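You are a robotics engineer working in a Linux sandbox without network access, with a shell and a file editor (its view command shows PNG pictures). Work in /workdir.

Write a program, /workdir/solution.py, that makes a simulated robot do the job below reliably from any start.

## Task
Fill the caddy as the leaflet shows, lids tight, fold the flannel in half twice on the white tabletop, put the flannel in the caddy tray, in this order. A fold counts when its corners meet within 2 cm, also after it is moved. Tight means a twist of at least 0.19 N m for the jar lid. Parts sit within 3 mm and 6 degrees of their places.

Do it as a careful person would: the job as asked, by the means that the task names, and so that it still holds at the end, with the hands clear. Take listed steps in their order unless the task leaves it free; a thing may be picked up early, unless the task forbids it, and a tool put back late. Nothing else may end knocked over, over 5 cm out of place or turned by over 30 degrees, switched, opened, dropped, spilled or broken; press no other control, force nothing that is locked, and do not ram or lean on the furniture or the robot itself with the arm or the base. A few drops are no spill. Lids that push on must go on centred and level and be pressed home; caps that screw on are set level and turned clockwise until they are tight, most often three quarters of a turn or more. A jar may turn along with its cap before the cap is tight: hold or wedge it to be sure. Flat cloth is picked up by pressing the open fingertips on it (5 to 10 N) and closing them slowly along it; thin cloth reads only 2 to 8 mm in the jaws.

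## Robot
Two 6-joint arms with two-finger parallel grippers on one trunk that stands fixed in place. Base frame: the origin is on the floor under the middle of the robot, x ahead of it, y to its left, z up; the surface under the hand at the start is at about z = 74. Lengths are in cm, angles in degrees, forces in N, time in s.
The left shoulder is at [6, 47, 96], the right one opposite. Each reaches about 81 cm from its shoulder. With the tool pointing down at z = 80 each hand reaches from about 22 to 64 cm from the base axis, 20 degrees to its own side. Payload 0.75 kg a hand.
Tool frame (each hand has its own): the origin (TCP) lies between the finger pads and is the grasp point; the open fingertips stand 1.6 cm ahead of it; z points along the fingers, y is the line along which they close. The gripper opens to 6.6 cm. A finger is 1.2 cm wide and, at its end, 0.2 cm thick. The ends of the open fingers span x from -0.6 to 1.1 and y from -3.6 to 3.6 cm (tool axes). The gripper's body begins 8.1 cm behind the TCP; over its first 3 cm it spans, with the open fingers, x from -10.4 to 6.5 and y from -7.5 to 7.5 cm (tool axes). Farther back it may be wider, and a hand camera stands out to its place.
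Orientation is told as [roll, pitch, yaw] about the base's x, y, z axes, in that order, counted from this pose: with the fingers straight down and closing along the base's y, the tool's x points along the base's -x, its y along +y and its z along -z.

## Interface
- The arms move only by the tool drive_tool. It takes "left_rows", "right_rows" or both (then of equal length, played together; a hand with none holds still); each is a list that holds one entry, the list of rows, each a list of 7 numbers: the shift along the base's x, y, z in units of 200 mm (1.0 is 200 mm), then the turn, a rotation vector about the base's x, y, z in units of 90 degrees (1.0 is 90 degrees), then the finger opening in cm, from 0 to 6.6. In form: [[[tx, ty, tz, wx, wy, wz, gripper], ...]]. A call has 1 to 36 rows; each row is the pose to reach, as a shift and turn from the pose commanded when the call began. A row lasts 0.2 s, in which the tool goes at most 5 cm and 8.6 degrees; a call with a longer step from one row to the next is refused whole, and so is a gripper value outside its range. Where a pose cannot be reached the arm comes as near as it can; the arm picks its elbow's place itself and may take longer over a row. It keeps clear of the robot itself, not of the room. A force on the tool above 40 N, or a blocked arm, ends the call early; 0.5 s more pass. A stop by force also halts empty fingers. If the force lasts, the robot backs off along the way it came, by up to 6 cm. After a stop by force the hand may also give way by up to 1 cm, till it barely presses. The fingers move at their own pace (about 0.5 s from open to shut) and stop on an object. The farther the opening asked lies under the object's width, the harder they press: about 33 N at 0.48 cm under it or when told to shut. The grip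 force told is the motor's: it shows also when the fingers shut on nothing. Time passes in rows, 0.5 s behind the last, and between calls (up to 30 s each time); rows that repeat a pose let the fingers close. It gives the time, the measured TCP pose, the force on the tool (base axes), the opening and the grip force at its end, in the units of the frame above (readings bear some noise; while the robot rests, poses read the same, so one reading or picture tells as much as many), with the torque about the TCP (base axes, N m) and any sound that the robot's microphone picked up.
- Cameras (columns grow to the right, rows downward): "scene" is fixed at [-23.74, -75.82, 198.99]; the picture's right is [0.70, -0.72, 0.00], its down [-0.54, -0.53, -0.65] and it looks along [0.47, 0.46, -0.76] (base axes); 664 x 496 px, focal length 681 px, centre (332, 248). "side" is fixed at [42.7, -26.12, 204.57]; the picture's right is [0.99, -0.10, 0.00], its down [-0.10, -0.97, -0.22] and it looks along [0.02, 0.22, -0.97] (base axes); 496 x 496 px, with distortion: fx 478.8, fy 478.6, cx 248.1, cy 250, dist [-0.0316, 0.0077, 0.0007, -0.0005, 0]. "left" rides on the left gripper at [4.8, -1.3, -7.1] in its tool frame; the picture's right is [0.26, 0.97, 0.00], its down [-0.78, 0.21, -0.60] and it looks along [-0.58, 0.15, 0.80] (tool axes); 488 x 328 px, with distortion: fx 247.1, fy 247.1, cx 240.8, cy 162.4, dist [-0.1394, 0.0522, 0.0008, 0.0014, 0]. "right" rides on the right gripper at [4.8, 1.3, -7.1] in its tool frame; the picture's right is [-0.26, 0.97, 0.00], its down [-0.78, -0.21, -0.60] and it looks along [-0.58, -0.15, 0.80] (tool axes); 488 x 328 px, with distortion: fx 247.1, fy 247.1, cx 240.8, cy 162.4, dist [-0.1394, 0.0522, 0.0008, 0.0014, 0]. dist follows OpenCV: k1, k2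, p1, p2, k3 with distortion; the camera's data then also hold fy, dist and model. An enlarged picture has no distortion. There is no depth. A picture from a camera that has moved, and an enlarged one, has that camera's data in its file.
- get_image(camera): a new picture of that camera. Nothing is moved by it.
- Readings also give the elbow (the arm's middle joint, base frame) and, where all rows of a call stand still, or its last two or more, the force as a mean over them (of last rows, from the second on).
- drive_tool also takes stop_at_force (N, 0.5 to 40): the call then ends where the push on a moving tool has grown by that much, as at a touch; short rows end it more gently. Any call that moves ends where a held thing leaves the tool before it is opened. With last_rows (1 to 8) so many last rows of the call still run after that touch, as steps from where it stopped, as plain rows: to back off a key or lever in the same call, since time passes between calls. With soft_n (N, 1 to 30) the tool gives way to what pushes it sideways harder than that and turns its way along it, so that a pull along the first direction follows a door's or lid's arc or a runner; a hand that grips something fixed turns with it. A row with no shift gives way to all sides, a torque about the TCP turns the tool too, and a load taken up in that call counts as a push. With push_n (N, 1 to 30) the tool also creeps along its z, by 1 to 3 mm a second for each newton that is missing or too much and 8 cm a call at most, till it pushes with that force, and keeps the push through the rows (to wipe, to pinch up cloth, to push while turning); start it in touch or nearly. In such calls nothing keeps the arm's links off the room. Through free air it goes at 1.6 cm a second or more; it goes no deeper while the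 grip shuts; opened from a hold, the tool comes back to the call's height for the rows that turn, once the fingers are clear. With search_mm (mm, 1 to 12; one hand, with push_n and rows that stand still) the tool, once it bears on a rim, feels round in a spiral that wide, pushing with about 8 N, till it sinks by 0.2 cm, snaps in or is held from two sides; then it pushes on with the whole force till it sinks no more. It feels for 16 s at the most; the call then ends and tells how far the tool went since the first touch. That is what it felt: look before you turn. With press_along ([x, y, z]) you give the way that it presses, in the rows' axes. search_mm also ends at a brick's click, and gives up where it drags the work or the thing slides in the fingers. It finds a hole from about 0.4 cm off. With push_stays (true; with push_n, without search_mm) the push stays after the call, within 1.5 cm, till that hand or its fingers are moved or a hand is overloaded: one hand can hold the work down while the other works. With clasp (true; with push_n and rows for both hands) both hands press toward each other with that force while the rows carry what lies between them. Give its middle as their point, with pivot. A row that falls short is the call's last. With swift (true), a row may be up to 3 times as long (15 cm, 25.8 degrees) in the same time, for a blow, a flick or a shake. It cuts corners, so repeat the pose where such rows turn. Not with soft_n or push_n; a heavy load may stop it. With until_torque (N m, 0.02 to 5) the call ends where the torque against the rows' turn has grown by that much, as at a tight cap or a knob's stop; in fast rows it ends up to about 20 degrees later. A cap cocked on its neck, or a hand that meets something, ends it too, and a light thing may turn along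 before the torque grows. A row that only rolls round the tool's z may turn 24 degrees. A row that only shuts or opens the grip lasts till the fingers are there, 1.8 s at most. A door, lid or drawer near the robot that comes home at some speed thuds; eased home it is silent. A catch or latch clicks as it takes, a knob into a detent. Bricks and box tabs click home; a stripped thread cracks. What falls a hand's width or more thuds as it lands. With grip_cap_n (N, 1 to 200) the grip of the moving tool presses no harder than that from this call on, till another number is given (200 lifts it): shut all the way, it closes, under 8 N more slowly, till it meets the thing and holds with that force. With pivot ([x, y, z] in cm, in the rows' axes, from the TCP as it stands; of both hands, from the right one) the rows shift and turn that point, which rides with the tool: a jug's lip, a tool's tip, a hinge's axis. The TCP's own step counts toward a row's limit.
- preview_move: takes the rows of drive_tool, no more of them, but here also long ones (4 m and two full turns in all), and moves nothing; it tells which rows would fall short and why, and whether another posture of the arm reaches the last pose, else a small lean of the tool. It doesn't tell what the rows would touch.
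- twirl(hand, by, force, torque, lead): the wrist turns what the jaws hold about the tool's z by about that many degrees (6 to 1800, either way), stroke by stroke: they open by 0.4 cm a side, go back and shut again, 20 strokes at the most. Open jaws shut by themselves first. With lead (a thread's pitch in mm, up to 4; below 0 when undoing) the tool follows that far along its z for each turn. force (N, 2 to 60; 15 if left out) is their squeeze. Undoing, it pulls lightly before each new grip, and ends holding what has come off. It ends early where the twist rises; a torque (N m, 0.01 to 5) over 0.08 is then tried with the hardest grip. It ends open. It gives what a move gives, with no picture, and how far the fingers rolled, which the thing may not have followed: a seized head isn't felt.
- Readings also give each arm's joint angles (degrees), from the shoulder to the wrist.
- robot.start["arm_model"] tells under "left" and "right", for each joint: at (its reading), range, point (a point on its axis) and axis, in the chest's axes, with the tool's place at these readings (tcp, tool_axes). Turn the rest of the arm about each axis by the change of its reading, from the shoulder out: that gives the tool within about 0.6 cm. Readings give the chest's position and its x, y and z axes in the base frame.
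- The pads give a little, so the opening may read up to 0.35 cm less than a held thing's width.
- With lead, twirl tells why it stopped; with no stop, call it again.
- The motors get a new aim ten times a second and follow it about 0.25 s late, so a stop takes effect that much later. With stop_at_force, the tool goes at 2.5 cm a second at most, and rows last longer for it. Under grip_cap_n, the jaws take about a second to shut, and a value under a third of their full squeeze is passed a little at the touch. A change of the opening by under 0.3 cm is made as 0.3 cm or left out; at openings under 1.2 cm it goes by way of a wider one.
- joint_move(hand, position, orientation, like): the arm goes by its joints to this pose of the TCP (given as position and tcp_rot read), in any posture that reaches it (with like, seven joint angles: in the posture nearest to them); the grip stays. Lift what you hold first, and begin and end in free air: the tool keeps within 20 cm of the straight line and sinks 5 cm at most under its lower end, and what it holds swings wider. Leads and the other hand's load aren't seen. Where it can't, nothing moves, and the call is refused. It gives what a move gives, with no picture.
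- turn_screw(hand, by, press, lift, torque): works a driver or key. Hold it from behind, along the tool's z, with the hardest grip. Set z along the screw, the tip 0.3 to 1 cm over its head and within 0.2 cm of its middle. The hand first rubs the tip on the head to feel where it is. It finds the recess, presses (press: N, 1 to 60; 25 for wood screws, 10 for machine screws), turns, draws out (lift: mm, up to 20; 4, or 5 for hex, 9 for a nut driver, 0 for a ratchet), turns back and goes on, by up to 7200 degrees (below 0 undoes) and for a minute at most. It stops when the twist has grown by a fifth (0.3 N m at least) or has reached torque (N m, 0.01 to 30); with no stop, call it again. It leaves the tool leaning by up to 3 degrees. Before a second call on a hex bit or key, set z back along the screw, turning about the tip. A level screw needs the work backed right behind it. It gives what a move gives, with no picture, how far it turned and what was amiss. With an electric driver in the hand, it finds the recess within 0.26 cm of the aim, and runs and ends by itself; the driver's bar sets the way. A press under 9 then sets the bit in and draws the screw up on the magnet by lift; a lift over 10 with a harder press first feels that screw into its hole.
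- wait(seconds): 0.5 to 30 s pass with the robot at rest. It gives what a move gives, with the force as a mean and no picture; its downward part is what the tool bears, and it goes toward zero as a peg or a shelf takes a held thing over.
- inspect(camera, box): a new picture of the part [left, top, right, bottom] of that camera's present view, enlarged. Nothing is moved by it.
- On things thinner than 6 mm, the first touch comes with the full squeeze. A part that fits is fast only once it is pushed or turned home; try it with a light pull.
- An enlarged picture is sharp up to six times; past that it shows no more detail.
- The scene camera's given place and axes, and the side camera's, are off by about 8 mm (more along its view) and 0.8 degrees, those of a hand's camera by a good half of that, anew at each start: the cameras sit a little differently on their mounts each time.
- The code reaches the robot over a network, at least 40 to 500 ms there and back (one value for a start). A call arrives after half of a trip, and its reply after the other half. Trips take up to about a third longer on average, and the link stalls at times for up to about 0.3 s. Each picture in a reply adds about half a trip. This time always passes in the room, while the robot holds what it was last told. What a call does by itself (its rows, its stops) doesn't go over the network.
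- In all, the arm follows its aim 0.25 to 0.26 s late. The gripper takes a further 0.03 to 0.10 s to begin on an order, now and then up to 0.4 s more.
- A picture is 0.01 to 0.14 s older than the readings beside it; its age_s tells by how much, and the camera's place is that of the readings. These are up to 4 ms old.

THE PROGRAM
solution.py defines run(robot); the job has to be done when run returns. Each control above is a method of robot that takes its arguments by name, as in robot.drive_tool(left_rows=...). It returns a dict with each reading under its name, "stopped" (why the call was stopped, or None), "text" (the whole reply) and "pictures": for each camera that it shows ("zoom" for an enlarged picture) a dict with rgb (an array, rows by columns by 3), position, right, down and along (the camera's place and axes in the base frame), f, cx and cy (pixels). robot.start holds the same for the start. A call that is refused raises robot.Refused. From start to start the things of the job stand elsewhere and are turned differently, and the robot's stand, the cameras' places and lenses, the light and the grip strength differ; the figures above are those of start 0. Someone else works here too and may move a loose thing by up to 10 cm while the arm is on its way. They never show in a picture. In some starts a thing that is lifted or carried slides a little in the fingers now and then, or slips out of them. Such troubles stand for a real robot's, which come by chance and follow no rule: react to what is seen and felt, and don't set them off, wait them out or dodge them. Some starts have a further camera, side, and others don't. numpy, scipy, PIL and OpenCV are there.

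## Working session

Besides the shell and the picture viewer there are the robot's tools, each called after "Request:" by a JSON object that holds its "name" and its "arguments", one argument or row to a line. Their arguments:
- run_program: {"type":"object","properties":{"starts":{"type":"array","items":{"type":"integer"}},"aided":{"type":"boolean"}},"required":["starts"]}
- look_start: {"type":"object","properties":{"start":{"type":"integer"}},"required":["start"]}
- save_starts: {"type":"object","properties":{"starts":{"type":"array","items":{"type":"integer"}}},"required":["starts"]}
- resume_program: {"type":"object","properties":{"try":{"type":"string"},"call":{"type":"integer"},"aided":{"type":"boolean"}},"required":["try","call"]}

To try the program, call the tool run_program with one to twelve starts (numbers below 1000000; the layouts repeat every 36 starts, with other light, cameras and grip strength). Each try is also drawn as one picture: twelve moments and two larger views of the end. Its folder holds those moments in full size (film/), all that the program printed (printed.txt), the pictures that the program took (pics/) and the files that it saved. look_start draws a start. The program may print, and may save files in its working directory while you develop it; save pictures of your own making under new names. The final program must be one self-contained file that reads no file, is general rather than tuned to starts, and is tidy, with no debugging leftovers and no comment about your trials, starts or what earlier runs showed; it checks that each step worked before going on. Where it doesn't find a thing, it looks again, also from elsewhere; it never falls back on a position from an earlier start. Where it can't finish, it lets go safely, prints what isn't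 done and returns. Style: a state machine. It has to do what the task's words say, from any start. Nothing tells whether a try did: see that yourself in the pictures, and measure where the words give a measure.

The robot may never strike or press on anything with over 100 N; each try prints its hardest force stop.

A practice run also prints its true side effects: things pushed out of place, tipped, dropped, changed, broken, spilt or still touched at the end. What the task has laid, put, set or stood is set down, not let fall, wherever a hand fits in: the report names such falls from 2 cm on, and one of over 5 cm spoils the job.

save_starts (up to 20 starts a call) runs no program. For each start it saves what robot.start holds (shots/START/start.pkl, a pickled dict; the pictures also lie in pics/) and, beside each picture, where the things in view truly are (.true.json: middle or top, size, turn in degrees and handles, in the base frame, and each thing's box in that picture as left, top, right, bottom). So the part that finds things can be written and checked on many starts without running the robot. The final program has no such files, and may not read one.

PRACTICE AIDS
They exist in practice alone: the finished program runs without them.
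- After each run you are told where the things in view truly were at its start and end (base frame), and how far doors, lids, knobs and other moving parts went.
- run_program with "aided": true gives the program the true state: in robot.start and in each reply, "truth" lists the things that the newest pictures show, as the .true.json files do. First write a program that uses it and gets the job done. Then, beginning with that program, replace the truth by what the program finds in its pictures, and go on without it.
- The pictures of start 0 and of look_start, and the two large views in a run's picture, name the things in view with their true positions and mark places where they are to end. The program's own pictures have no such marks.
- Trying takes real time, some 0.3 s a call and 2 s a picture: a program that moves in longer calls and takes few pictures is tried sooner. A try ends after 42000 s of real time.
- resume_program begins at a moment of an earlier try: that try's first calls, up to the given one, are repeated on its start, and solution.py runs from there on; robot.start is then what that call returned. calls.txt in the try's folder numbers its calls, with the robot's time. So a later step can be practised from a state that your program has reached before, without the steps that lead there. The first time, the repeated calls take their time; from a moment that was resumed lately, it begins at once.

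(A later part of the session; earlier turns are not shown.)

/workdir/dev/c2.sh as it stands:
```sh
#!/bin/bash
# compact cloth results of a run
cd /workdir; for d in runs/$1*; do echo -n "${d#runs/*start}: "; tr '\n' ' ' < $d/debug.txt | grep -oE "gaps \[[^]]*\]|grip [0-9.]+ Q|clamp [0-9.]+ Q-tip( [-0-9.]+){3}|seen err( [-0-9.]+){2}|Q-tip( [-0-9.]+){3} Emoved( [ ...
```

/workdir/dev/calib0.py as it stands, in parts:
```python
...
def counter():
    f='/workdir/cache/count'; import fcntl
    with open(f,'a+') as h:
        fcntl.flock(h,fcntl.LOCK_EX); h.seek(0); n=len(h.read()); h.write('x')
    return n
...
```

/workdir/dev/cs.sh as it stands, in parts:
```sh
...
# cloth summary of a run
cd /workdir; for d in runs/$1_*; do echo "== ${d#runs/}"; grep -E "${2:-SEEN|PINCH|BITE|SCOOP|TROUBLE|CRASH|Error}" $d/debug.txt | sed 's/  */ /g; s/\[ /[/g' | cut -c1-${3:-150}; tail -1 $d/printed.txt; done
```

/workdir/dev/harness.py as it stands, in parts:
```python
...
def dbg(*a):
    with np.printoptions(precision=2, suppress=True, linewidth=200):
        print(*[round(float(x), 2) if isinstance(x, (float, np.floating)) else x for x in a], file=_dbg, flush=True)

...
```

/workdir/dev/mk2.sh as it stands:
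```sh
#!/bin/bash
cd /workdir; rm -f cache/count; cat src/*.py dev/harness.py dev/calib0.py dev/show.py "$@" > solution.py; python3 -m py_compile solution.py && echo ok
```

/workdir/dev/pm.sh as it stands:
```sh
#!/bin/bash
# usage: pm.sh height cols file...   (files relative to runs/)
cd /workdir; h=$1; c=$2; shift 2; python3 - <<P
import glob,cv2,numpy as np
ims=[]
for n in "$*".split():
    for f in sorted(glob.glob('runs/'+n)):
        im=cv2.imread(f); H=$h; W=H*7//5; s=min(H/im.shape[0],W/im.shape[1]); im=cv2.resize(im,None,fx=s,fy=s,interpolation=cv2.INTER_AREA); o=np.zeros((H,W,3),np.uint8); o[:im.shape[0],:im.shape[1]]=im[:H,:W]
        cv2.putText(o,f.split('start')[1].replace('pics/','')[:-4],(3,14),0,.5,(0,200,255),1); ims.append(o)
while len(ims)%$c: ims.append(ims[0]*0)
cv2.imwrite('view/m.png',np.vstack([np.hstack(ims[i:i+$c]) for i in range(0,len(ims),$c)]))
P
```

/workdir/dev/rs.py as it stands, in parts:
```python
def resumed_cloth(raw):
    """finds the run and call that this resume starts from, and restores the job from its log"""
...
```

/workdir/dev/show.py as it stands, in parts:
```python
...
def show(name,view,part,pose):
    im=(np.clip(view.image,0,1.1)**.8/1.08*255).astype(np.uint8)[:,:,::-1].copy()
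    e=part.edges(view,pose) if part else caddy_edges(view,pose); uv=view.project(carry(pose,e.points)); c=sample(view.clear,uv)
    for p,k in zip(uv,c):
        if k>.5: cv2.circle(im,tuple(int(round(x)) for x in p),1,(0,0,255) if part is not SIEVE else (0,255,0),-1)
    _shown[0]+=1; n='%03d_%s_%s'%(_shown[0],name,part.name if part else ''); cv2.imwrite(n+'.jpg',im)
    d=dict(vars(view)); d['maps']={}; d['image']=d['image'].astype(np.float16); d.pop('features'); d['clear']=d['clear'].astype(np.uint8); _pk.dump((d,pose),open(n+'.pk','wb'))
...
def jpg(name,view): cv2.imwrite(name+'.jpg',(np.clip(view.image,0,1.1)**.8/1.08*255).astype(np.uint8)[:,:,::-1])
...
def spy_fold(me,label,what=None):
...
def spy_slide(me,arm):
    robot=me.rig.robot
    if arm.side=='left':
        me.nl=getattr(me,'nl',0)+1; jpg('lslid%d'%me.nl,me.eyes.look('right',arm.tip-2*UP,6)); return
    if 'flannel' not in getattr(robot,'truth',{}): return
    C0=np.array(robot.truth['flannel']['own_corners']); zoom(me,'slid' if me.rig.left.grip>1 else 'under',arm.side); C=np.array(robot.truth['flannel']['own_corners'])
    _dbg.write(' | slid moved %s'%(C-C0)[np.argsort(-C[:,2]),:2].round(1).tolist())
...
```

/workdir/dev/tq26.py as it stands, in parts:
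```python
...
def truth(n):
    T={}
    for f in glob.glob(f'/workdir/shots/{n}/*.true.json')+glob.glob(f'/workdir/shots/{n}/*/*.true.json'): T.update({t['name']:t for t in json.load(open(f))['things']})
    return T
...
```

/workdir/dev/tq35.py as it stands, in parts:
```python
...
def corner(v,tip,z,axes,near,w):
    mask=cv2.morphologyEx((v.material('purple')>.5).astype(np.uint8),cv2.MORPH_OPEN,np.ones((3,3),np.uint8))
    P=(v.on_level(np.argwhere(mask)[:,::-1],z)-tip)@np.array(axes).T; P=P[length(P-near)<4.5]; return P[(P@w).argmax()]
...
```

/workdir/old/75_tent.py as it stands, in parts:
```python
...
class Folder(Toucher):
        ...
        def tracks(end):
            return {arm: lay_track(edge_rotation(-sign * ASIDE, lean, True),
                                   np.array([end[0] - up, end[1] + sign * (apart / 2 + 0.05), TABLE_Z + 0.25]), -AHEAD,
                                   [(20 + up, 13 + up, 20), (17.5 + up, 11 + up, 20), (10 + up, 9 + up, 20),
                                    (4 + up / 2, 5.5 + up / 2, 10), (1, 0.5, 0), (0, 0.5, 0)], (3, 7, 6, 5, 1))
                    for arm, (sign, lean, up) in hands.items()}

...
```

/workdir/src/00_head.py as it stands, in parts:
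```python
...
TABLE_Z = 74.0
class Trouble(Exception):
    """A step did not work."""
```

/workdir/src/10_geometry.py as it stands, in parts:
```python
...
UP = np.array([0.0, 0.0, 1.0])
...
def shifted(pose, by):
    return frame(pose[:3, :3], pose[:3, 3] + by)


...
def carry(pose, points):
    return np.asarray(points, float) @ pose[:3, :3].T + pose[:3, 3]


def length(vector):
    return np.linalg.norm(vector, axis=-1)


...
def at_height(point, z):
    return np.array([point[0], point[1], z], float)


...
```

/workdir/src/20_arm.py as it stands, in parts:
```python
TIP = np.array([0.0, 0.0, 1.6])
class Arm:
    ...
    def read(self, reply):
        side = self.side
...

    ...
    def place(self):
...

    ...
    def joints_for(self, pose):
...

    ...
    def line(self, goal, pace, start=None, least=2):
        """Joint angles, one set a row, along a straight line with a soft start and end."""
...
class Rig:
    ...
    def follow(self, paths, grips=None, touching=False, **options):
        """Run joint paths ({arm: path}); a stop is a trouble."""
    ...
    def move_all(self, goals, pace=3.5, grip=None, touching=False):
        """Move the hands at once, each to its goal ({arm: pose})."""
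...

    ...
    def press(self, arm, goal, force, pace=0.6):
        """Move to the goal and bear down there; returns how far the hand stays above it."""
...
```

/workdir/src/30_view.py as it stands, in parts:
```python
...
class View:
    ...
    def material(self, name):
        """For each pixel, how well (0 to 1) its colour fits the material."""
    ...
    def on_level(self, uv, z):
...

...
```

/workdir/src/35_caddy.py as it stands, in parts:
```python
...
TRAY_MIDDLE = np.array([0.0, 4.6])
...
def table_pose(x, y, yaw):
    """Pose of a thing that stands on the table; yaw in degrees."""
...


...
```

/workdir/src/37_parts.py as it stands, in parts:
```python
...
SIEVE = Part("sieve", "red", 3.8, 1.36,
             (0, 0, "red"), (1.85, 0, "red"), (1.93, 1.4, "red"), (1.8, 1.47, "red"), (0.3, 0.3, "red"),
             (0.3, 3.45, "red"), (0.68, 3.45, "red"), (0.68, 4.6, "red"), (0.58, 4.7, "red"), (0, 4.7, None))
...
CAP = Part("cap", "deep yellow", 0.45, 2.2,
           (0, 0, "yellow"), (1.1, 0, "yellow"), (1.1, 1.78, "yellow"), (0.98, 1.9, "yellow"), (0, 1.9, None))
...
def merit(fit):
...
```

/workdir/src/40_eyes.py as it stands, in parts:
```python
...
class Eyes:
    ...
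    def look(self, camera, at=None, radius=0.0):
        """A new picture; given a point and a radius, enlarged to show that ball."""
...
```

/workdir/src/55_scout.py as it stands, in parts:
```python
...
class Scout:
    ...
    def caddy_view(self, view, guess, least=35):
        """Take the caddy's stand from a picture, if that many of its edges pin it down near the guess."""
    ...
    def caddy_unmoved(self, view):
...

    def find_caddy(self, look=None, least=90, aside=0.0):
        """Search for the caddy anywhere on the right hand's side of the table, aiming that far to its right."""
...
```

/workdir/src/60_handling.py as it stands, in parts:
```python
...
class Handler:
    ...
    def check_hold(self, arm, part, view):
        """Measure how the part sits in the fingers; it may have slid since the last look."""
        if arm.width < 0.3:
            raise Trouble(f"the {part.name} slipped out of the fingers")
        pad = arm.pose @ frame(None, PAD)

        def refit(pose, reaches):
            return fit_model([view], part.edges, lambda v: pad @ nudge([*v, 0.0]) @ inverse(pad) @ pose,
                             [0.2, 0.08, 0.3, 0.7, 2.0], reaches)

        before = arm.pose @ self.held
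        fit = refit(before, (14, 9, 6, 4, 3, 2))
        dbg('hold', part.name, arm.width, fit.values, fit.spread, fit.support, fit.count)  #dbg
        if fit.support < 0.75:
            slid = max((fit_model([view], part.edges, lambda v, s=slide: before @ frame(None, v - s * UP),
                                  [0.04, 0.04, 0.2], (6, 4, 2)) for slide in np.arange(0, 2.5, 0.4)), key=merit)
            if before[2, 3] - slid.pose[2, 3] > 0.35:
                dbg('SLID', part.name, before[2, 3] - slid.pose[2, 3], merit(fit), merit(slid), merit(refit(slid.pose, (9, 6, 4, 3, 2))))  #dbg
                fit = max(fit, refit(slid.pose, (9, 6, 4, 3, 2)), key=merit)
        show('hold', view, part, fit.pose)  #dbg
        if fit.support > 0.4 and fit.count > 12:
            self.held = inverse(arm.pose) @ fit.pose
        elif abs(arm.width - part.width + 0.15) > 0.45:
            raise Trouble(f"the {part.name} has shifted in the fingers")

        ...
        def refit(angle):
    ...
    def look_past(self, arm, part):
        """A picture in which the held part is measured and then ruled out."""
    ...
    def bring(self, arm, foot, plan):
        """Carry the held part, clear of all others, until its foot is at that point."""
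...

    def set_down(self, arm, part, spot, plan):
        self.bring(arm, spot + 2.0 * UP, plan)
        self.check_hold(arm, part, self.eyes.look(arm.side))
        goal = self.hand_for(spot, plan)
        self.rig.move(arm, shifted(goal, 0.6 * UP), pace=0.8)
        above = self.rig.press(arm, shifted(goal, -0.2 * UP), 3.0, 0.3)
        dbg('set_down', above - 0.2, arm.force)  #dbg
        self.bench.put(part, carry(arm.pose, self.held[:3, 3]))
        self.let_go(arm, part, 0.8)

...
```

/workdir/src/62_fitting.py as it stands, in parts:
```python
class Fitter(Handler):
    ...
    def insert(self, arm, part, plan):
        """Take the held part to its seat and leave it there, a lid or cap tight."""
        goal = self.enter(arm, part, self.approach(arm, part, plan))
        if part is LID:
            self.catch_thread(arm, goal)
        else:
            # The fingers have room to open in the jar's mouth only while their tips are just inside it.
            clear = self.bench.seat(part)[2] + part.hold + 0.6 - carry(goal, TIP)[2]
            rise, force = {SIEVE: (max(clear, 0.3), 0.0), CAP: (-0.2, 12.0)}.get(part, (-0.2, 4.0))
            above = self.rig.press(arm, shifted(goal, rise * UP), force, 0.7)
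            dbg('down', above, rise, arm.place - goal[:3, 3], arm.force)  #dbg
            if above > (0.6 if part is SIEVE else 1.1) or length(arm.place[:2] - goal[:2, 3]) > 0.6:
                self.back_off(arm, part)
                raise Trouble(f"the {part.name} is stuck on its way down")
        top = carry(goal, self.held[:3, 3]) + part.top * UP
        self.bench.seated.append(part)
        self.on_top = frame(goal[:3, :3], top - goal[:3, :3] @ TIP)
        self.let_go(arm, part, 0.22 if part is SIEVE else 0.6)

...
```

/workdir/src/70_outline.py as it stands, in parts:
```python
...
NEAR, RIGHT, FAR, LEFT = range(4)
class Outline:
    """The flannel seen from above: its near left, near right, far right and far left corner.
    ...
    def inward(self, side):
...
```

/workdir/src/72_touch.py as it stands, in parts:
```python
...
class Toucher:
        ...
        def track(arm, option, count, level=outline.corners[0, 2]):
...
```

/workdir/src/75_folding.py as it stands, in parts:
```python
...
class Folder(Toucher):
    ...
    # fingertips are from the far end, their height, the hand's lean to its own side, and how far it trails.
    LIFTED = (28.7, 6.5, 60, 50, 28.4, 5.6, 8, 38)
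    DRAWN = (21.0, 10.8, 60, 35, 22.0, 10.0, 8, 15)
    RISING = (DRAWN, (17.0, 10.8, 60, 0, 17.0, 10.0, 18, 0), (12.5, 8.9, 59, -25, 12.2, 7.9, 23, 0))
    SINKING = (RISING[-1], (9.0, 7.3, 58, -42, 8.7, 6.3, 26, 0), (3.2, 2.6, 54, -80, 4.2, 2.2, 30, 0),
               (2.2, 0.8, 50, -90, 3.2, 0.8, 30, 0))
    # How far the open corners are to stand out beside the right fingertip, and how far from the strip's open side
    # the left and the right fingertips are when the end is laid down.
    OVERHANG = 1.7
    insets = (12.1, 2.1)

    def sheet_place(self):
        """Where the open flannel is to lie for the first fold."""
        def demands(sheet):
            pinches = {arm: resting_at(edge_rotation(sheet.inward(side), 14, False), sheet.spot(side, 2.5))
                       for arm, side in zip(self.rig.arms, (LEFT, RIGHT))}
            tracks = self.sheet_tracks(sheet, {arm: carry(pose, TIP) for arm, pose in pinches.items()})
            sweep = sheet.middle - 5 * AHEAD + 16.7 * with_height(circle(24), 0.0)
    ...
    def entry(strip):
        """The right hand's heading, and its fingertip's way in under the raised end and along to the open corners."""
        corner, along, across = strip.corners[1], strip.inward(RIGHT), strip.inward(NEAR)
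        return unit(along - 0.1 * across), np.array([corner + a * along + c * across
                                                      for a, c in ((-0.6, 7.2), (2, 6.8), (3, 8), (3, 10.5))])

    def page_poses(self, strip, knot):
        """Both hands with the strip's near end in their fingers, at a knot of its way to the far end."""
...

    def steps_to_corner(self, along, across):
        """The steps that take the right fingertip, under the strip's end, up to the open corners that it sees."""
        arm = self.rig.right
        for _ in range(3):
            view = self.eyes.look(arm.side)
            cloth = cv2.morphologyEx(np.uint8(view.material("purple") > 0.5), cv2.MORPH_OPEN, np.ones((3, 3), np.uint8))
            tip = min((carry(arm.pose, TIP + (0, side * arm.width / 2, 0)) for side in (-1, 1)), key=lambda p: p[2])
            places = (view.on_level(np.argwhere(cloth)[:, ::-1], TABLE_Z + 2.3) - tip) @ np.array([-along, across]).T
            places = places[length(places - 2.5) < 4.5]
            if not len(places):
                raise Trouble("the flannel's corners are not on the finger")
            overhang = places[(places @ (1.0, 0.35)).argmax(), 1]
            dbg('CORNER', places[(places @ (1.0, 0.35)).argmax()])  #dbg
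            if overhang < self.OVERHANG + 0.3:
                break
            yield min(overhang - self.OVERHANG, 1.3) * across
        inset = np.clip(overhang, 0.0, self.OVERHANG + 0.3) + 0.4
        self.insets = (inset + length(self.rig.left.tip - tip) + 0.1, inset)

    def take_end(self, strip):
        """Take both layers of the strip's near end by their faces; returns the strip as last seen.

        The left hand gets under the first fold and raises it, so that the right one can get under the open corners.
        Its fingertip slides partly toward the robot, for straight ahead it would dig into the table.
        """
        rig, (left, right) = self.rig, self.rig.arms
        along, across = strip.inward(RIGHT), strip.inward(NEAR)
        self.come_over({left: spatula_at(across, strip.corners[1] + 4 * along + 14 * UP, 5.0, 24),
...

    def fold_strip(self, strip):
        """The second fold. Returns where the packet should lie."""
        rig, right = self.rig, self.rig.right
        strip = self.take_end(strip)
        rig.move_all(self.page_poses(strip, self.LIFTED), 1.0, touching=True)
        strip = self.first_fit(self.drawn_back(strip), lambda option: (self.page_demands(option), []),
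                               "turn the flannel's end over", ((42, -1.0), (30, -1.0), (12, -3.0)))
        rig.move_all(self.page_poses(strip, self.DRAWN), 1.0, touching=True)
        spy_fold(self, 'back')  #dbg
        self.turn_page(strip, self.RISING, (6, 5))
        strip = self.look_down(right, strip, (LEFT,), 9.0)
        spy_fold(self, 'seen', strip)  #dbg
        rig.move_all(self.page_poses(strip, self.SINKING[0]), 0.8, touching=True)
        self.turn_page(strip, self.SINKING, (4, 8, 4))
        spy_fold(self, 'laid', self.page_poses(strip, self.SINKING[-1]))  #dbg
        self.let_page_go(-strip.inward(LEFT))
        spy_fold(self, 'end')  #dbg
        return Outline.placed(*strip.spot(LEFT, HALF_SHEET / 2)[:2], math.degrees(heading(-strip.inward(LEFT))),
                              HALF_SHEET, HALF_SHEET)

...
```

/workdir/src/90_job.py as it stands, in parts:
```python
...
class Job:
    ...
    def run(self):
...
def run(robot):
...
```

```bash
cd /workdir && python3 - <<'E'
p='src/75_folding.py'; s=open(p).read()
a=s.index('    def steps_to_corner('); b=s.index('    def take_end(')
s=s[:a]+'''    def corner_seen(self, origin, axes, expected):
        """Where the right camera sees a corner on the origin's level, along two axes that point out of the corner."""
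        view = self.eyes.look("right")
        cloth = cv2.morphologyEx(np.uint8(view.material("purple") > 0.5), cv2.MORPH_OPEN, np.ones((3, 3), np.uint8))
        places = (view.on_level(np.argwhere(cloth)[:, ::-1], origin[2]) - origin) @ np.transpose(axes)
        places = places[length(places - expected) < 4.5]
        if not len(places):
            raise Trouble("the flannel's open corners are not in sight")
        dbg('CORNER', places[(places @ (1.0, 0.35)).argmax()])  #dbg
        return places[(places @ (1.0, 0.35)).argmax()]

    def steps_to_corner(self, along, across):
        """The steps that take the right fingertip, under the strip's end, up to the open corners."""
        left, right = self.rig.arms
        for _ in range(4):
            tip = min((carry(right.pose, TIP + (0, side * right.width / 2, 0)) for side in (-1, 1)), key=lambda p: p[2])
            overhang = self.corner_seen(at_height(tip, TABLE_Z + 2.3), (-along, across), (2.8, self.OVERHANG))[1]
            if overhang < self.OVERHANG + 0.4:
                break
            yield min(0.8 * (overhang - self.OVERHANG), 1.2) * across
        inset = 0.8 * np.clip(overhang, 0.0, self.OVERHANG + 0.4) + 0.25
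        self.insets = (inset + length(left.tip - tip), inset)

'''+s[b:]
s=s.replace('OVERHANG = 1.7\n    insets = (12.1, 2.1)','OVERHANG = 2.2\n    insets = (12.0, 2.0)').replace('(3, 8), (3, 10.5))','(3, 8), (3, 10.7))')
s=s.replace('''    def fold_strip(self, strip):''','''    def match_corners(self, strip):
        """Shift the turned end until its open corners, once tipped over, will fall on those below."""
        axes = np.array([-strip.inward(LEFT), np.cross(UP, strip.inward(LEFT))])
        wanted = np.array([4.25, self.insets[1]])
        for _ in range(3):
            miss = self.corner_seen(self.rig.right.tip - UP, axes, wanted) - wanted
            if length(miss) < 0.25:
                break
            strip = Outline(strip.corners + np.clip(miss, -0.9, 0.9) @ axes)
            self.rig.move_all(self.page_poses(strip, self.SINKING[-1]), 0.5, touching=True)

    def fold_strip(self, strip):''')
s=s.replace('''        spy_fold(self, 'laid',''','''        self.match_corners(strip)
        spy_fold(self, 'laid',''')
open(p,'w').write(s)
E
for s in 10036 10041 10034 10044; do grep -h "SLID left\|SCOOP left\|DOWN left\|AGAIN left" runs/162_start$s/debug.txt | sed 's/.*F2//' | cut -c1-100|tail -n +2; echo; done;  grep -h "SLID left\|SCOOP left" runs/161_start10032/debug.txt; dev/pm.sh 300 4 162_start10036/lslid{1,2,3}.jpg 162_start10036/grip.jpg 162_start10041/{lslid1,grip}.jpg 161_start10032/{lslid1,grip}.jpg 162_start10034/{lslid1,grip}.jpg 162_start10044/{lslid1,grip}.jpg
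```

```text
DOWN left [0.88 0.56 0.56 0.  ] [0.13 0.14 0.2  0.2 ]
SLID left [ 4.9 -5.2 -7. ] [-0.1   0.32 -0.25]
SCOOP left 0.31 0.0
DOWN left [0.88 0.56 0.5  0.  ] [0.13 0.14 0.2  0.23]
SLID left [ 4.5 -4.3 -7.6] [-0.05  0.04 -0.16]
SCOOP left 0.33 0.0
DOWN left [0.88 0.5  0.62 0.  ] [0.19 0.19 0.21 0.29]
SLID left [ 4.  -4.2 -7.2] [-0.06  0.09 -0.15]
SCOOP left 0.31 0.34

DOWN left [0.88 0.94 0.44 0.  ] [0.66 0.29 0.13 0.86]
SLID left [ 5.  -5.  -6.4] [-0.11  0.18 -0.16]
SCOOP left -0.17 0.25

DOWN left [0.94 0.44 0.62 0.  ] [0.19 0.2  0.14 0.02]
SLID left [ 5.2 -5.7 -7.8] [-0.05 -0.    0.01]
SCOOP left 0.08 0.27

DOWN left [0.81 0.62 0.88 0.  ] [0.03 0.22 0.05 0.17]
SLID left [ 5.7 -6.2 -8.1] [-0.03  0.1  -0.04]
SCOOP left 0.14 0.26

F2SLID left [ 5.6 -3.8 -8.8] [-0.19  0.06 -0.06]
SCOOP left 0.0 0.22
```

View /workdir/view/m.png

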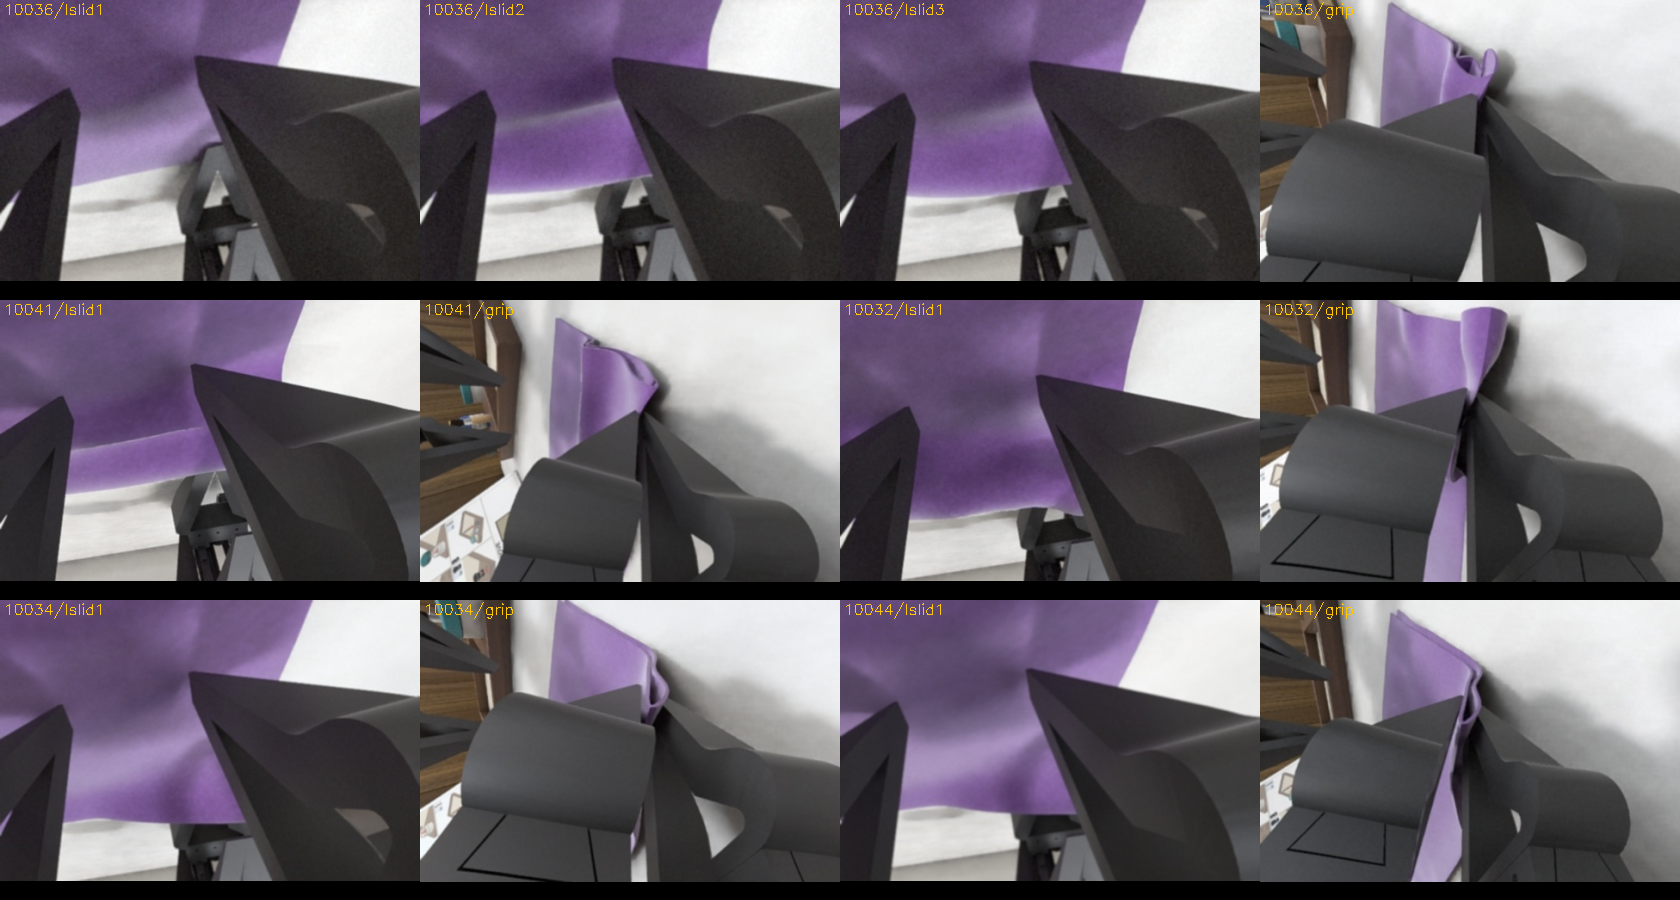

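```bash
cd /workdir && cat dev/rs.py dev/exp90.py cache/var; echo; for r in 162_start10036 162_start10041 161_start10032 162_start10044 162_start10037 161_start10025; do echo $r $(grep -oE "SEEN [0-9]+ [12]" runs/$r/debug.txt | tr '\n' ' '); done
```

```text
def resumed_cloth(raw):
    """finds the run and call that this resume starts from, and restores the job from its log"""
    import glob,re
    want=np.array(raw.start['right_position']+raw.start['left_position']); best=(9,)
    for run in open('/workdir/cache/sources').read().split():
        for d in glob.glob('/workdir/runs/%s'%run):
            f=open(d+'/log.pkl','rb'); last=None
            try:
                while True:
                    k,name,_,e=_pk.load(f); last=e if 'right_position' in e else last
                    best=min(best,(length(np.array(last['right_position']+last['left_position'])-want)+abs(last['t']-raw.start['t'])/300,-k,d.split('/')[-1]))
            except EOFError: pass
    _,n,run=best; n=-n; robot,job=resumed_job(raw,run); job.to_do=[]; job.bench.seated=list(PARTS); job.eyes.look('scene'); c=robot.truth['caddy']
    if length(job.eyes.caddy[:2,3]-c['centre'][:2])>1.5: job.eyes.caddy=table_pose(*c['centre'][:2],c['yaw'])
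    for l in open('/workdir/runs/%s/debug.txt'%run):
        if l.startswith('SEEN'):
            w=l.replace('[',' ').replace(']',' ').split()
            if int(w[1])<=n+1: job.folds=int(w[2]); job.flannel=Outline.placed(*map(float,w[3:6]),SHEET/(1+(job.folds>0)),SHEET/(1+(job.folds>1))); job.drags=int(job.folds==1 and abs(float(w[5]))>45)
    dbg('FROM',run,n,best[0]); return robot,job
def entry_test(robot,job,v):
    F=job.folder; rig=job.rig; left,right=rig.arms; job.view_flannel(); strip=job.flannel
    along, across = strip.inward(RIGHT), strip.inward(NEAR)
    def holding(strip):
        a,c=v.get('hold') or (4.5,7)
        return hand_rotation(heading(-across),math.radians(30),heading(-across)), strip.corners[1]+a*along+c*across+0.2*UP
    F.come_over({left: spatula_at(across, strip.corners[1] + 4 * along + 14 * UP, 5.0, 24), right: shifted(resting_at(*holding(strip)),14*UP+5*across)}, 5.0)
    strip = F.look_down(left, strip, (RIGHT, NEAR, FAR)); C0=np.array(robot.truth['flannel']['own_corners']); near=np.argsort(C0[:,0])[:2]
    along, across = strip.inward(RIGHT), strip.inward(NEAR)
    points = strip.corners[1] + np.array(v.get('path',[[8.5, -1.2],[6.0, 1.2], [2.2, 2.6]])) @ [along, across]
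    lean,force=v.get('lean',58),v.get('force',1.5)
    rig.move(left, spatula_at(across, points[0] + 8 * UP, 5.0, lean-6))
    if v.get('hold'): hold,_=F.land({right:holding(strip)},4.0,3.0)
    F.slip_under(left, across, points, 5.0, lean, force)
    jpg('y1',job.eyes.look('left',left.tip,4)); C=np.array(robot.truth['flannel']['own_corners'])
    dbg('X width',left.width,'moved',(C-C0)[near].ravel())
    if left.width>0.38:
        for k in range(2):
            rig.move(left,shifted(left.pose,0.8*UP),pace=1.0,touching=True)
            rig.set_grip(left, 1.6, 4); rig.move(left,shifted(left.pose,-0.5*across),pace=1.0,touching=True); F.shut({left: left.q + left.lag}, 1)
            jpg('y%d'%(k+2),job.eyes.look('left',left.tip,4)); dbg('X again',left.width)
def main(raw):
    robot,job=resumed_cloth(raw); V=eval(open('/workdir/cache/var').read()); v=V[counter()%len(V)]; dbg('VAR',v)
    if job.folds==1: return entry_test(robot,job,v)
    job.TRIES=1; job.run()
[{'hold':(4.5,8.5),'path':[[8.5,-1.2],[8.0,0.2],[2.6,1.2],[7.0,2.2],[2.2,3.0]]},{'hold':(4.5,8.5),'path':[[12,-1.2],[11.5,0.2],[4,2.2],[2.2,3.0]]},{'hold':(4.5,9.5),'path':[[8.5,-1.2],[6,1.2],[2.2,4.6],[2.2,2.6]]}]

162_start10036 SEEN 502 1 SEEN 515 1 SEEN 548 1 SEEN 581 1 SEEN 596 1 SEEN 646 2 SEEN 681 2 SEEN 695 2
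162_start10041 SEEN 563 1 SEEN 578 1 SEEN 633 2 SEEN 668 2 SEEN 680 2
161_start10032 SEEN 490 1 SEEN 505 1 SEEN 553 2 SEEN 557 2 SEEN 564 2 SEEN 571 2 SEEN 575 2 SEEN 589 2
162_start10044 SEEN 456 1 SEEN 469 1 SEEN 518 2 SEEN 550 2
162_start10037 SEEN 509 1 SEEN 521 1 SEEN 572 2 SEEN 604 2
161_start10025 SEEN 504 1 SEEN 519 1 SEEN 565 2 SEEN 597 2
```

```bash
cd /workdir && python3 - <<'E'
p='src/62_fitting.py'; s=open(p).read()
s=s.replace('''        for _ in range(3):
            self.bring(arm, at_height(self.bench.seat(part), TABLE_Z + 13.0 + 2.0 * (part is CAP)), plan)
            if self.scout.caddy_view(self.look_past(arm, part), self.eyes.caddy):
                return plan
            self.scout.find_caddy(lambda: self.look_past(arm, part))
''','''        confirmed = False
        for _ in range(4):
            seat = self.bench.seat(part)
            self.bring(arm, at_height(seat, TABLE_Z + 13.0 + 2.0 * (part is CAP)), plan)
            view = self.look_past(arm, part)
            if self.scout.caddy_view(view, self.eyes.caddy) or self.scout.caddy_unmoved(view) or confirmed:
                return plan
            self.scout.find_caddy(lambda: self.look_past(arm, part), 45)
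            confirmed = length(self.bench.seat(part) - seat) < 1.0
''')
s=s.replace('''            # The fingers have room to open in the jar's mouth only while their tips are just inside it.
            clear = self.bench.seat(part)[2] + part.hold + 0.6 - carry(goal, TIP)[2]
            rise, force = {SIEVE: (max(clear, 0.3), 0.0), CAP: (-0.2, 12.0)}.get(part, (-0.2, 4.0))
            above = self.rig.press(arm, shifted(goal, rise * UP), force, 0.7)
            dbg('down', above, rise, arm.place - goal[:3, 3], arm.force)  #dbg
            if above > (0.6 if part is SIEVE else 1.1) or length(arm.place[:2] - goal[:2, 3]) > 0.6:
''','''            if part is SIEVE:
                # The fingers have room to open in the jar's mouth only while their tips are just inside it.
                clear = self.bench.seat(part)[2] + part.hold + 0.6 - carry(goal, TIP)[2]
                above = self.rig.press(arm, shifted(goal, max(clear, 0.3) * UP), 0.0, 0.7)
            else:
                above = self.ground(arm, goal, 12.0 if part is CAP else 4.0, 0.7)
            dbg('down', above, 0, arm.place - goal[:3, 3], arm.force)  #dbg
            if above > (0.6 if part is SIEVE else 0.9) or length(arm.place[:2] - goal[:2, 3]) > 0.6:
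''')
open(p,'w').write(s)
p='src/60_handling.py'; s=open(p).read()
s=s.replace('''    def set_down(self''','''    def ground(self, arm, goal, force, pace):
        """Lower the held part to the goal, and on until it bears; returns how far the hand stays above the goal."""
        for depth in np.arange(0.2, 3.2, 0.3):
            above = self.rig.press(arm, shifted(goal, -depth * UP), force, pace)
            if above > -0.04 or arm.force[2] > 6.5:
                break
        return above - depth

    def set_down(self''')
s=s.replace('''        above = self.rig.press(arm, shifted(goal, -0.2 * UP), 3.0, 0.3)
        dbg('set_down', above - 0.2, arm.force)  #dbg''','''        self.ground(arm, goal, 3.0, 0.3)
        dbg('set_down', arm.place[2] - goal[2, 3], arm.force)  #dbg''')
s=s.replace('''                fit = max(fit, refit(slid.pose, (9, 6, 4, 3, 2)), key=merit)
''','''                slid = refit(slid.pose, (9, 6, 4, 3, 2))
                fit = slid if merit(slid) > 1.3 * merit(fit) else fit
''')
open(p,'w').write(s)
p='dev/show.py'; s=open(p).read()
s=s.replace("jpg('lslid%d'%me.nl,me.eyes.look('right',arm.tip-2*UP,6)); return","jpg('lslid%d'%me.nl,me.eyes.look('right',arm.tip-2*UP,6)); jpg('lside%d'%me.nl,me.eyes.look('left')); return")
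open(p,'w').write(s)
E
grep -h "^set_down" runs/1[456]*/debug.txt | sed 's/[][]/ /g' | awk '{print $2,$5}' | sort -n | head -12 | tr '\n' ';'
echo '161_* 162_*' > cache/sources; echo '[{}]' > cache/var
cat > dev/exp92.py <<'E'
def main(raw):
    robot,job=resumed_cloth(raw); V=eval(open('/workdir/cache/var').read()); v=V[counter()%len(V)]; dbg('VAR',v); F=job.folder
    for k,x in v.items(): setattr(F,k,x)
    if job.folds==2:
        lay=F.lay
        def watched(tracks,way):
            (arm,track),=tracks.items(); c=robot.truth['caddy']; M=carry(table_pose(*c['centre'][:2],c['yaw']),[*TRAY_MIDDLE,0]); a=0
            for b in (1,4,7,10,13,17,21):
                F.rig.follow({arm:(arm.line(track[0],1.5) if not a else [])+[arm.joints_for(p) for p in track[a:b]]}); a=b
                jpg('lay%02d'%b,F.eyes.look('scene',M+4*UP,15)); C=np.array(robot.truth['flannel']['own_corners'])[F._u]-M
                dbg('LAY',b,-C@way,C@np.cross(UP,way),C[:,2])
            lay({arm:track[-1:]},way)
        if v.get('watch',1): F.lay=watched
    job.TRIES=3; job.run()
E
dev/mk2.sh dev/rs.py dev/exp92.py; for s in 10034 10035 10038 10042 10043; do echo $s $(grep -oE "SEEN [0-9]+ [12]" runs/162_start$s/debug.txt | tr '\n' ' '); done
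```

```text
-0.58 1.4;-0.38 3.7;-0.37 10.8;-0.33 5.7;-0.32 8.1;-0.31 5.4;-0.3 10.7;-0.28 10.;-0.28 7.8;-0.28 9.8;-0.25 3.1;-0.25 6.5;ok
10034 SEEN 461 1 SEEN 476 1 SEEN 525 2 SEEN 529 2 SEEN 561 2
10035 SEEN 563 1 SEEN 578 1 SEEN 628 2 SEEN 663 2
10038 SEEN 478 1 SEEN 493 1 SEEN 544 2 SEEN 579 2
10042 SEEN 485 1 SEEN 500 1 SEEN 551 2 SEEN 587 2
10043 SEEN 457 1 SEEN 472 1 SEEN 522 2 SEEN 555 2
```

Request:
{"name": "resume_program", "arguments": {
  "try": "162_start10036",
  "call": 515,
  "aided": true
}}

```text
start 10036: the program ran to its end; ended at 1205 s after 98 calls; force stops 0; side effects: none; picture: runs/163_start10036/film.png
truly, at the start (base frame, cm): caddy middle [46.0, -28.0, 75.5], turned -111.0 degrees; soaking jar middle [43.9, 39.5, 76.8], turned 95.0 degrees; ring sieve middle [40.6, 51.8, 76.3], turned -97.0 degrees; silver wash bottle middle [42.0, 24.0, 78.5], turned -130.0 degrees; eye loupe middle [28.2, 22.4, 76.2], turned -179.0 degrees; ring brush middle [44.7, 29.5, 78.5], turned -63.0 degrees; jar lid middle [33.4, 38.3, 74.7], turned -66.0 degrees; bottle cap middle [29.0, 14.8, 75.0], turned -98.0 degrees; flannel middle [46.7, 4.6, 74.2], its own corners [[30.2, 17.1, 74.1], [33.7, -11.3, 74.3], [63.2, -8.0, 74.1], [59.8, 20.5, 74.1]], 97% lying open; white tabletop top [56.2, 7.5, 74.0], turned -90.0 degrees; caddy tray top [50.3, -29.7, 74.8], turned -111.0 degrees
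truly, at the end (base frame, cm): caddy middle [46.0, -28.0, 75.5], turned -111.0 degrees; soaking jar middle [38.9, -18.4, 77.6], turned -146.0 degrees; ring sieve middle [38.8, -18.4, 77.5], turned 5.0 degrees; silver wash bottle middle [34.5, -24.4, 79.3], turned 122.0 degrees; eye loupe middle [32.1, -30.5, 77.0], turned 129.0 degrees; ring brush middle [38.1, -29.2, 79.3], turned -66.0 degrees; jar lid middle [38.9, -18.4, 80.0], turned -83.0 degrees; bottle cap middle [34.5, -24.4, 83.4], turned -130.0 degrees; flannel middle [50.0, -30.3, 75.2], its own corners [[40.7, -34.8, 74.9], [42.0, -34.5, 75.6], [42.4, -35.1, 75.3], [40.6, -35.2, 75.0]], 27% lying open; white tabletop top [56.2, 7.5, 74.0], turned -90.0 degrees; caddy tray top [50.3, -29.7, 74.8], turned -111.0 degrees
done
```

Request:
{"name": "resume_program", "arguments": {
  "try": "162_start10041",
  "call": 578,
  "aided": true
}}

```text
start 10041: the program ran to its end; ended at 1121 s after 94 calls; force stops 0; side effects: none; picture: runs/164_start10041/film.png
truly, at the start (base frame, cm): caddy middle [46.9, -31.1, 75.5], turned 70.0 degrees; soaking jar middle [32.6, 27.9, 76.8], turned -9.0 degrees; ring sieve middle [32.9, 40.0, 76.3], turned 20.0 degrees; silver wash bottle middle [48.6, 54.3, 78.5], turned 135.0 degrees; eye loupe middle [44.2, 34.2, 76.2], turned -122.0 degrees; ring brush middle [26.3, 32.2, 78.5], turned -59.0 degrees; jar lid middle [54.0, 41.6, 74.7], turned 42.0 degrees; bottle cap middle [50.0, 23.3, 75.0], turned -127.0 degrees; flannel middle [47.0, 6.3, 74.2], its own corners [[30.8, 19.1, 74.1], [33.6, -9.3, 74.3], [63.2, -6.6, 74.1], [60.5, 21.9, 74.1]], 97% lying open; white tabletop top [56.2, 7.5, 74.0], turned -90.0 degrees; caddy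 tray top [42.6, -29.5, 74.8], turned 70.0 degrees
truly, at the end (base frame, cm): caddy middle [46.9, -31.1, 75.5], turned 70.0 degrees; soaking jar middle [54.1, -40.4, 77.6], turned -129.0 degrees; ring sieve middle [54.2, -40.5, 77.5], turned 108.0 degrees; silver wash bottle middle [58.5, -34.4, 79.3], turned 34.0 degrees; eye loupe middle [60.7, -28.2, 77.0], turned 38.0 degrees; ring brush middle [54.8, -29.7, 79.4], turned -165.0 degrees; jar lid middle [54.1, -40.4, 80.0], turned -19.0 degrees; bottle cap middle [58.5, -34.4, 83.4], turned 164.0 degrees; flannel middle [42.4, -29.4, 75.3], its own corners [[33.4, -33.6, 74.9], [32.8, -31.5, 75.3], [34.0, -34.3, 75.2], [33.1, -33.6, 75.1]], 27% lying open; white tabletop top [56.2, 7.5, 74.0], turned -90.0 degrees; caddy tray top [42.6, -29.5, 74.8], turned 70.0 degrees
done
```

Request:
{"name": "resume_program", "arguments": {
  "try": "162_start10044",
  "call": 518,
  "aided": true
}}

```text
start 10044: the program ran to its end; ended at 1009 s after 52 calls; force stops 0; side effects: none; picture: runs/165_start10044/film.png
truly, at the start (base frame, cm): caddy middle [44.4, -29.0, 75.5], turned -68.0 degrees; soaking jar middle [36.8, 34.5, 76.8], turned 49.0 degrees; ring sieve middle [37.9, 56.6, 76.3], turned -4.0 degrees; silver wash bottle middle [39.3, 24.6, 78.5], turned 122.0 degrees; eye loupe middle [27.8, 15.1, 76.2], turned 4.0 degrees; ring brush middle [43.7, 37.4, 78.5], turned -106.0 degrees; jar lid middle [26.2, 40.6, 74.7], turned 100.0 degrees; bottle cap middle [53.2, 44.6, 75.0], turned -69.0 degrees; flannel middle [48.2, 4.5, 74.2], its own corners [[31.9, 17.2, 74.1], [34.9, -11.2, 74.3], [64.5, -8.3, 74.1], [61.6, 20.2, 74.1]], 96% lying open; white tabletop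 top [56.2, 7.5, 74.0], turned -90.0 degrees; caddy tray top [48.7, -27.3, 74.8], turned -68.0 degrees
truly, at the end (base frame, cm): caddy middle [44.4, -29.0, 75.5], turned -68.0 degrees; soaking jar middle [32.7, -26.7, 77.6], turned 179.0 degrees; ring sieve middle [32.8, -26.7, 77.5], turned -168.0 degrees; silver wash bottle middle [33.6, -34.1, 79.3], turned 83.0 degrees; eye loupe middle [36.0, -40.3, 77.0], turned -10.0 degrees; ring brush middle [39.4, -35.3, 79.3], turned 154.0 degrees; jar lid middle [32.7, -26.7, 80.0], turned 87.0 degrees; bottle cap middle [33.6, -34.1, 83.4], turned -142.0 degrees; flannel middle [48.5, -26.9, 75.4], its own corners [[42.7, -34.8, 74.9], [45.6, -36.2, 75.3], [46.1, -36.3, 74.9], [44.5, -35.4, 74.9]], 28% lying open; white tabletop top [56.2, 7.5, 74.0], turned -90.0 degrees; caddy tray top [48.7, -27.3, 74.8], turned -68.0 degrees; leaflet middle [75.6, -12.2, 87.3], turned -93.0 degrees
done
```

```bash
cd /workdir; ls -d runs/16[3-9]*; for r in 163 164 165; do dev/c2.sh $r; done
```

```text
runs/163_start10036
runs/164_start10041
runs/165_start10044
10036: gaps [0.3 0.5]|grip 0.27 Q|clamp 0.27 Q-tip -2.8 -1.7 2.2|seen err 0.4 -0.3|Q-tip -0.1 -1.4 2.7 Emoved 3.5 0.1|end 1.43 Q-E -0.8 0.6 0.5|scoop 0.46|true 9.3 10.0 11.5 11.2|TRAY [-1. -0.] (-1, 0, 0) UNCURL -30.0 |tray 1.83|
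10041: gaps [0.3 0.7]|grip 0.25 Q|clamp 0.25 Q-tip -2.7 -1.5 2.5|seen err -0.2 0.1|Q-tip 0.1 -1.5 2.9 Emoved 0.7 0.8|end 1.98 Q-E -1.0 0.8 1.2|scoop 0.34|true 7.5 9.9 10.1 10.5|TRAY [1. 0.] (-1, 0, 0) UNCURL -30.0 |tray 3.05|
10044: scoop 0.33|true 9.2 10.0 10.2 10.0|TRAY [-1. 0.] (-1, 0, 0) UNCURL -30.0 LAY 1 [17.6 15.99 15.44 13.9 ] [ 8.3 8.85 9.71 10.07] [4.8 4. 4.2 4.5] LAY 4 [15.5 14.31 13.48 12. ] [7.37 7.65 8.4 8.89] [2.4 1.7 2. 2.4] LAY 7 [12.65 12.29 10.12 7.32] [8.07 7.6 7.93 8.22] [1.5 0.8 3.1 0.9] LAY 10 [11.97 12.06 8.66 6.01] [7.59 7.09 6.71 7.71] [2.3 1.6 0.9 0.9] LAY 13 [11.06 11.6 8.55 6.5 ] [7.44 6.9 6.99 8.12] [3.4 2.9 0.9 0.9] LAY 17 [8.87 9.27 7.44 5.77] [6.47 5.99 6.55 8.04] [1. 0.9 0.9 0.9] LAY 21 [7.14 7.45 6.03 4.72] [6.22 5.7 6.86 8.27] [1.4 0.9 0.9 0.9] |tray 3.72|
```

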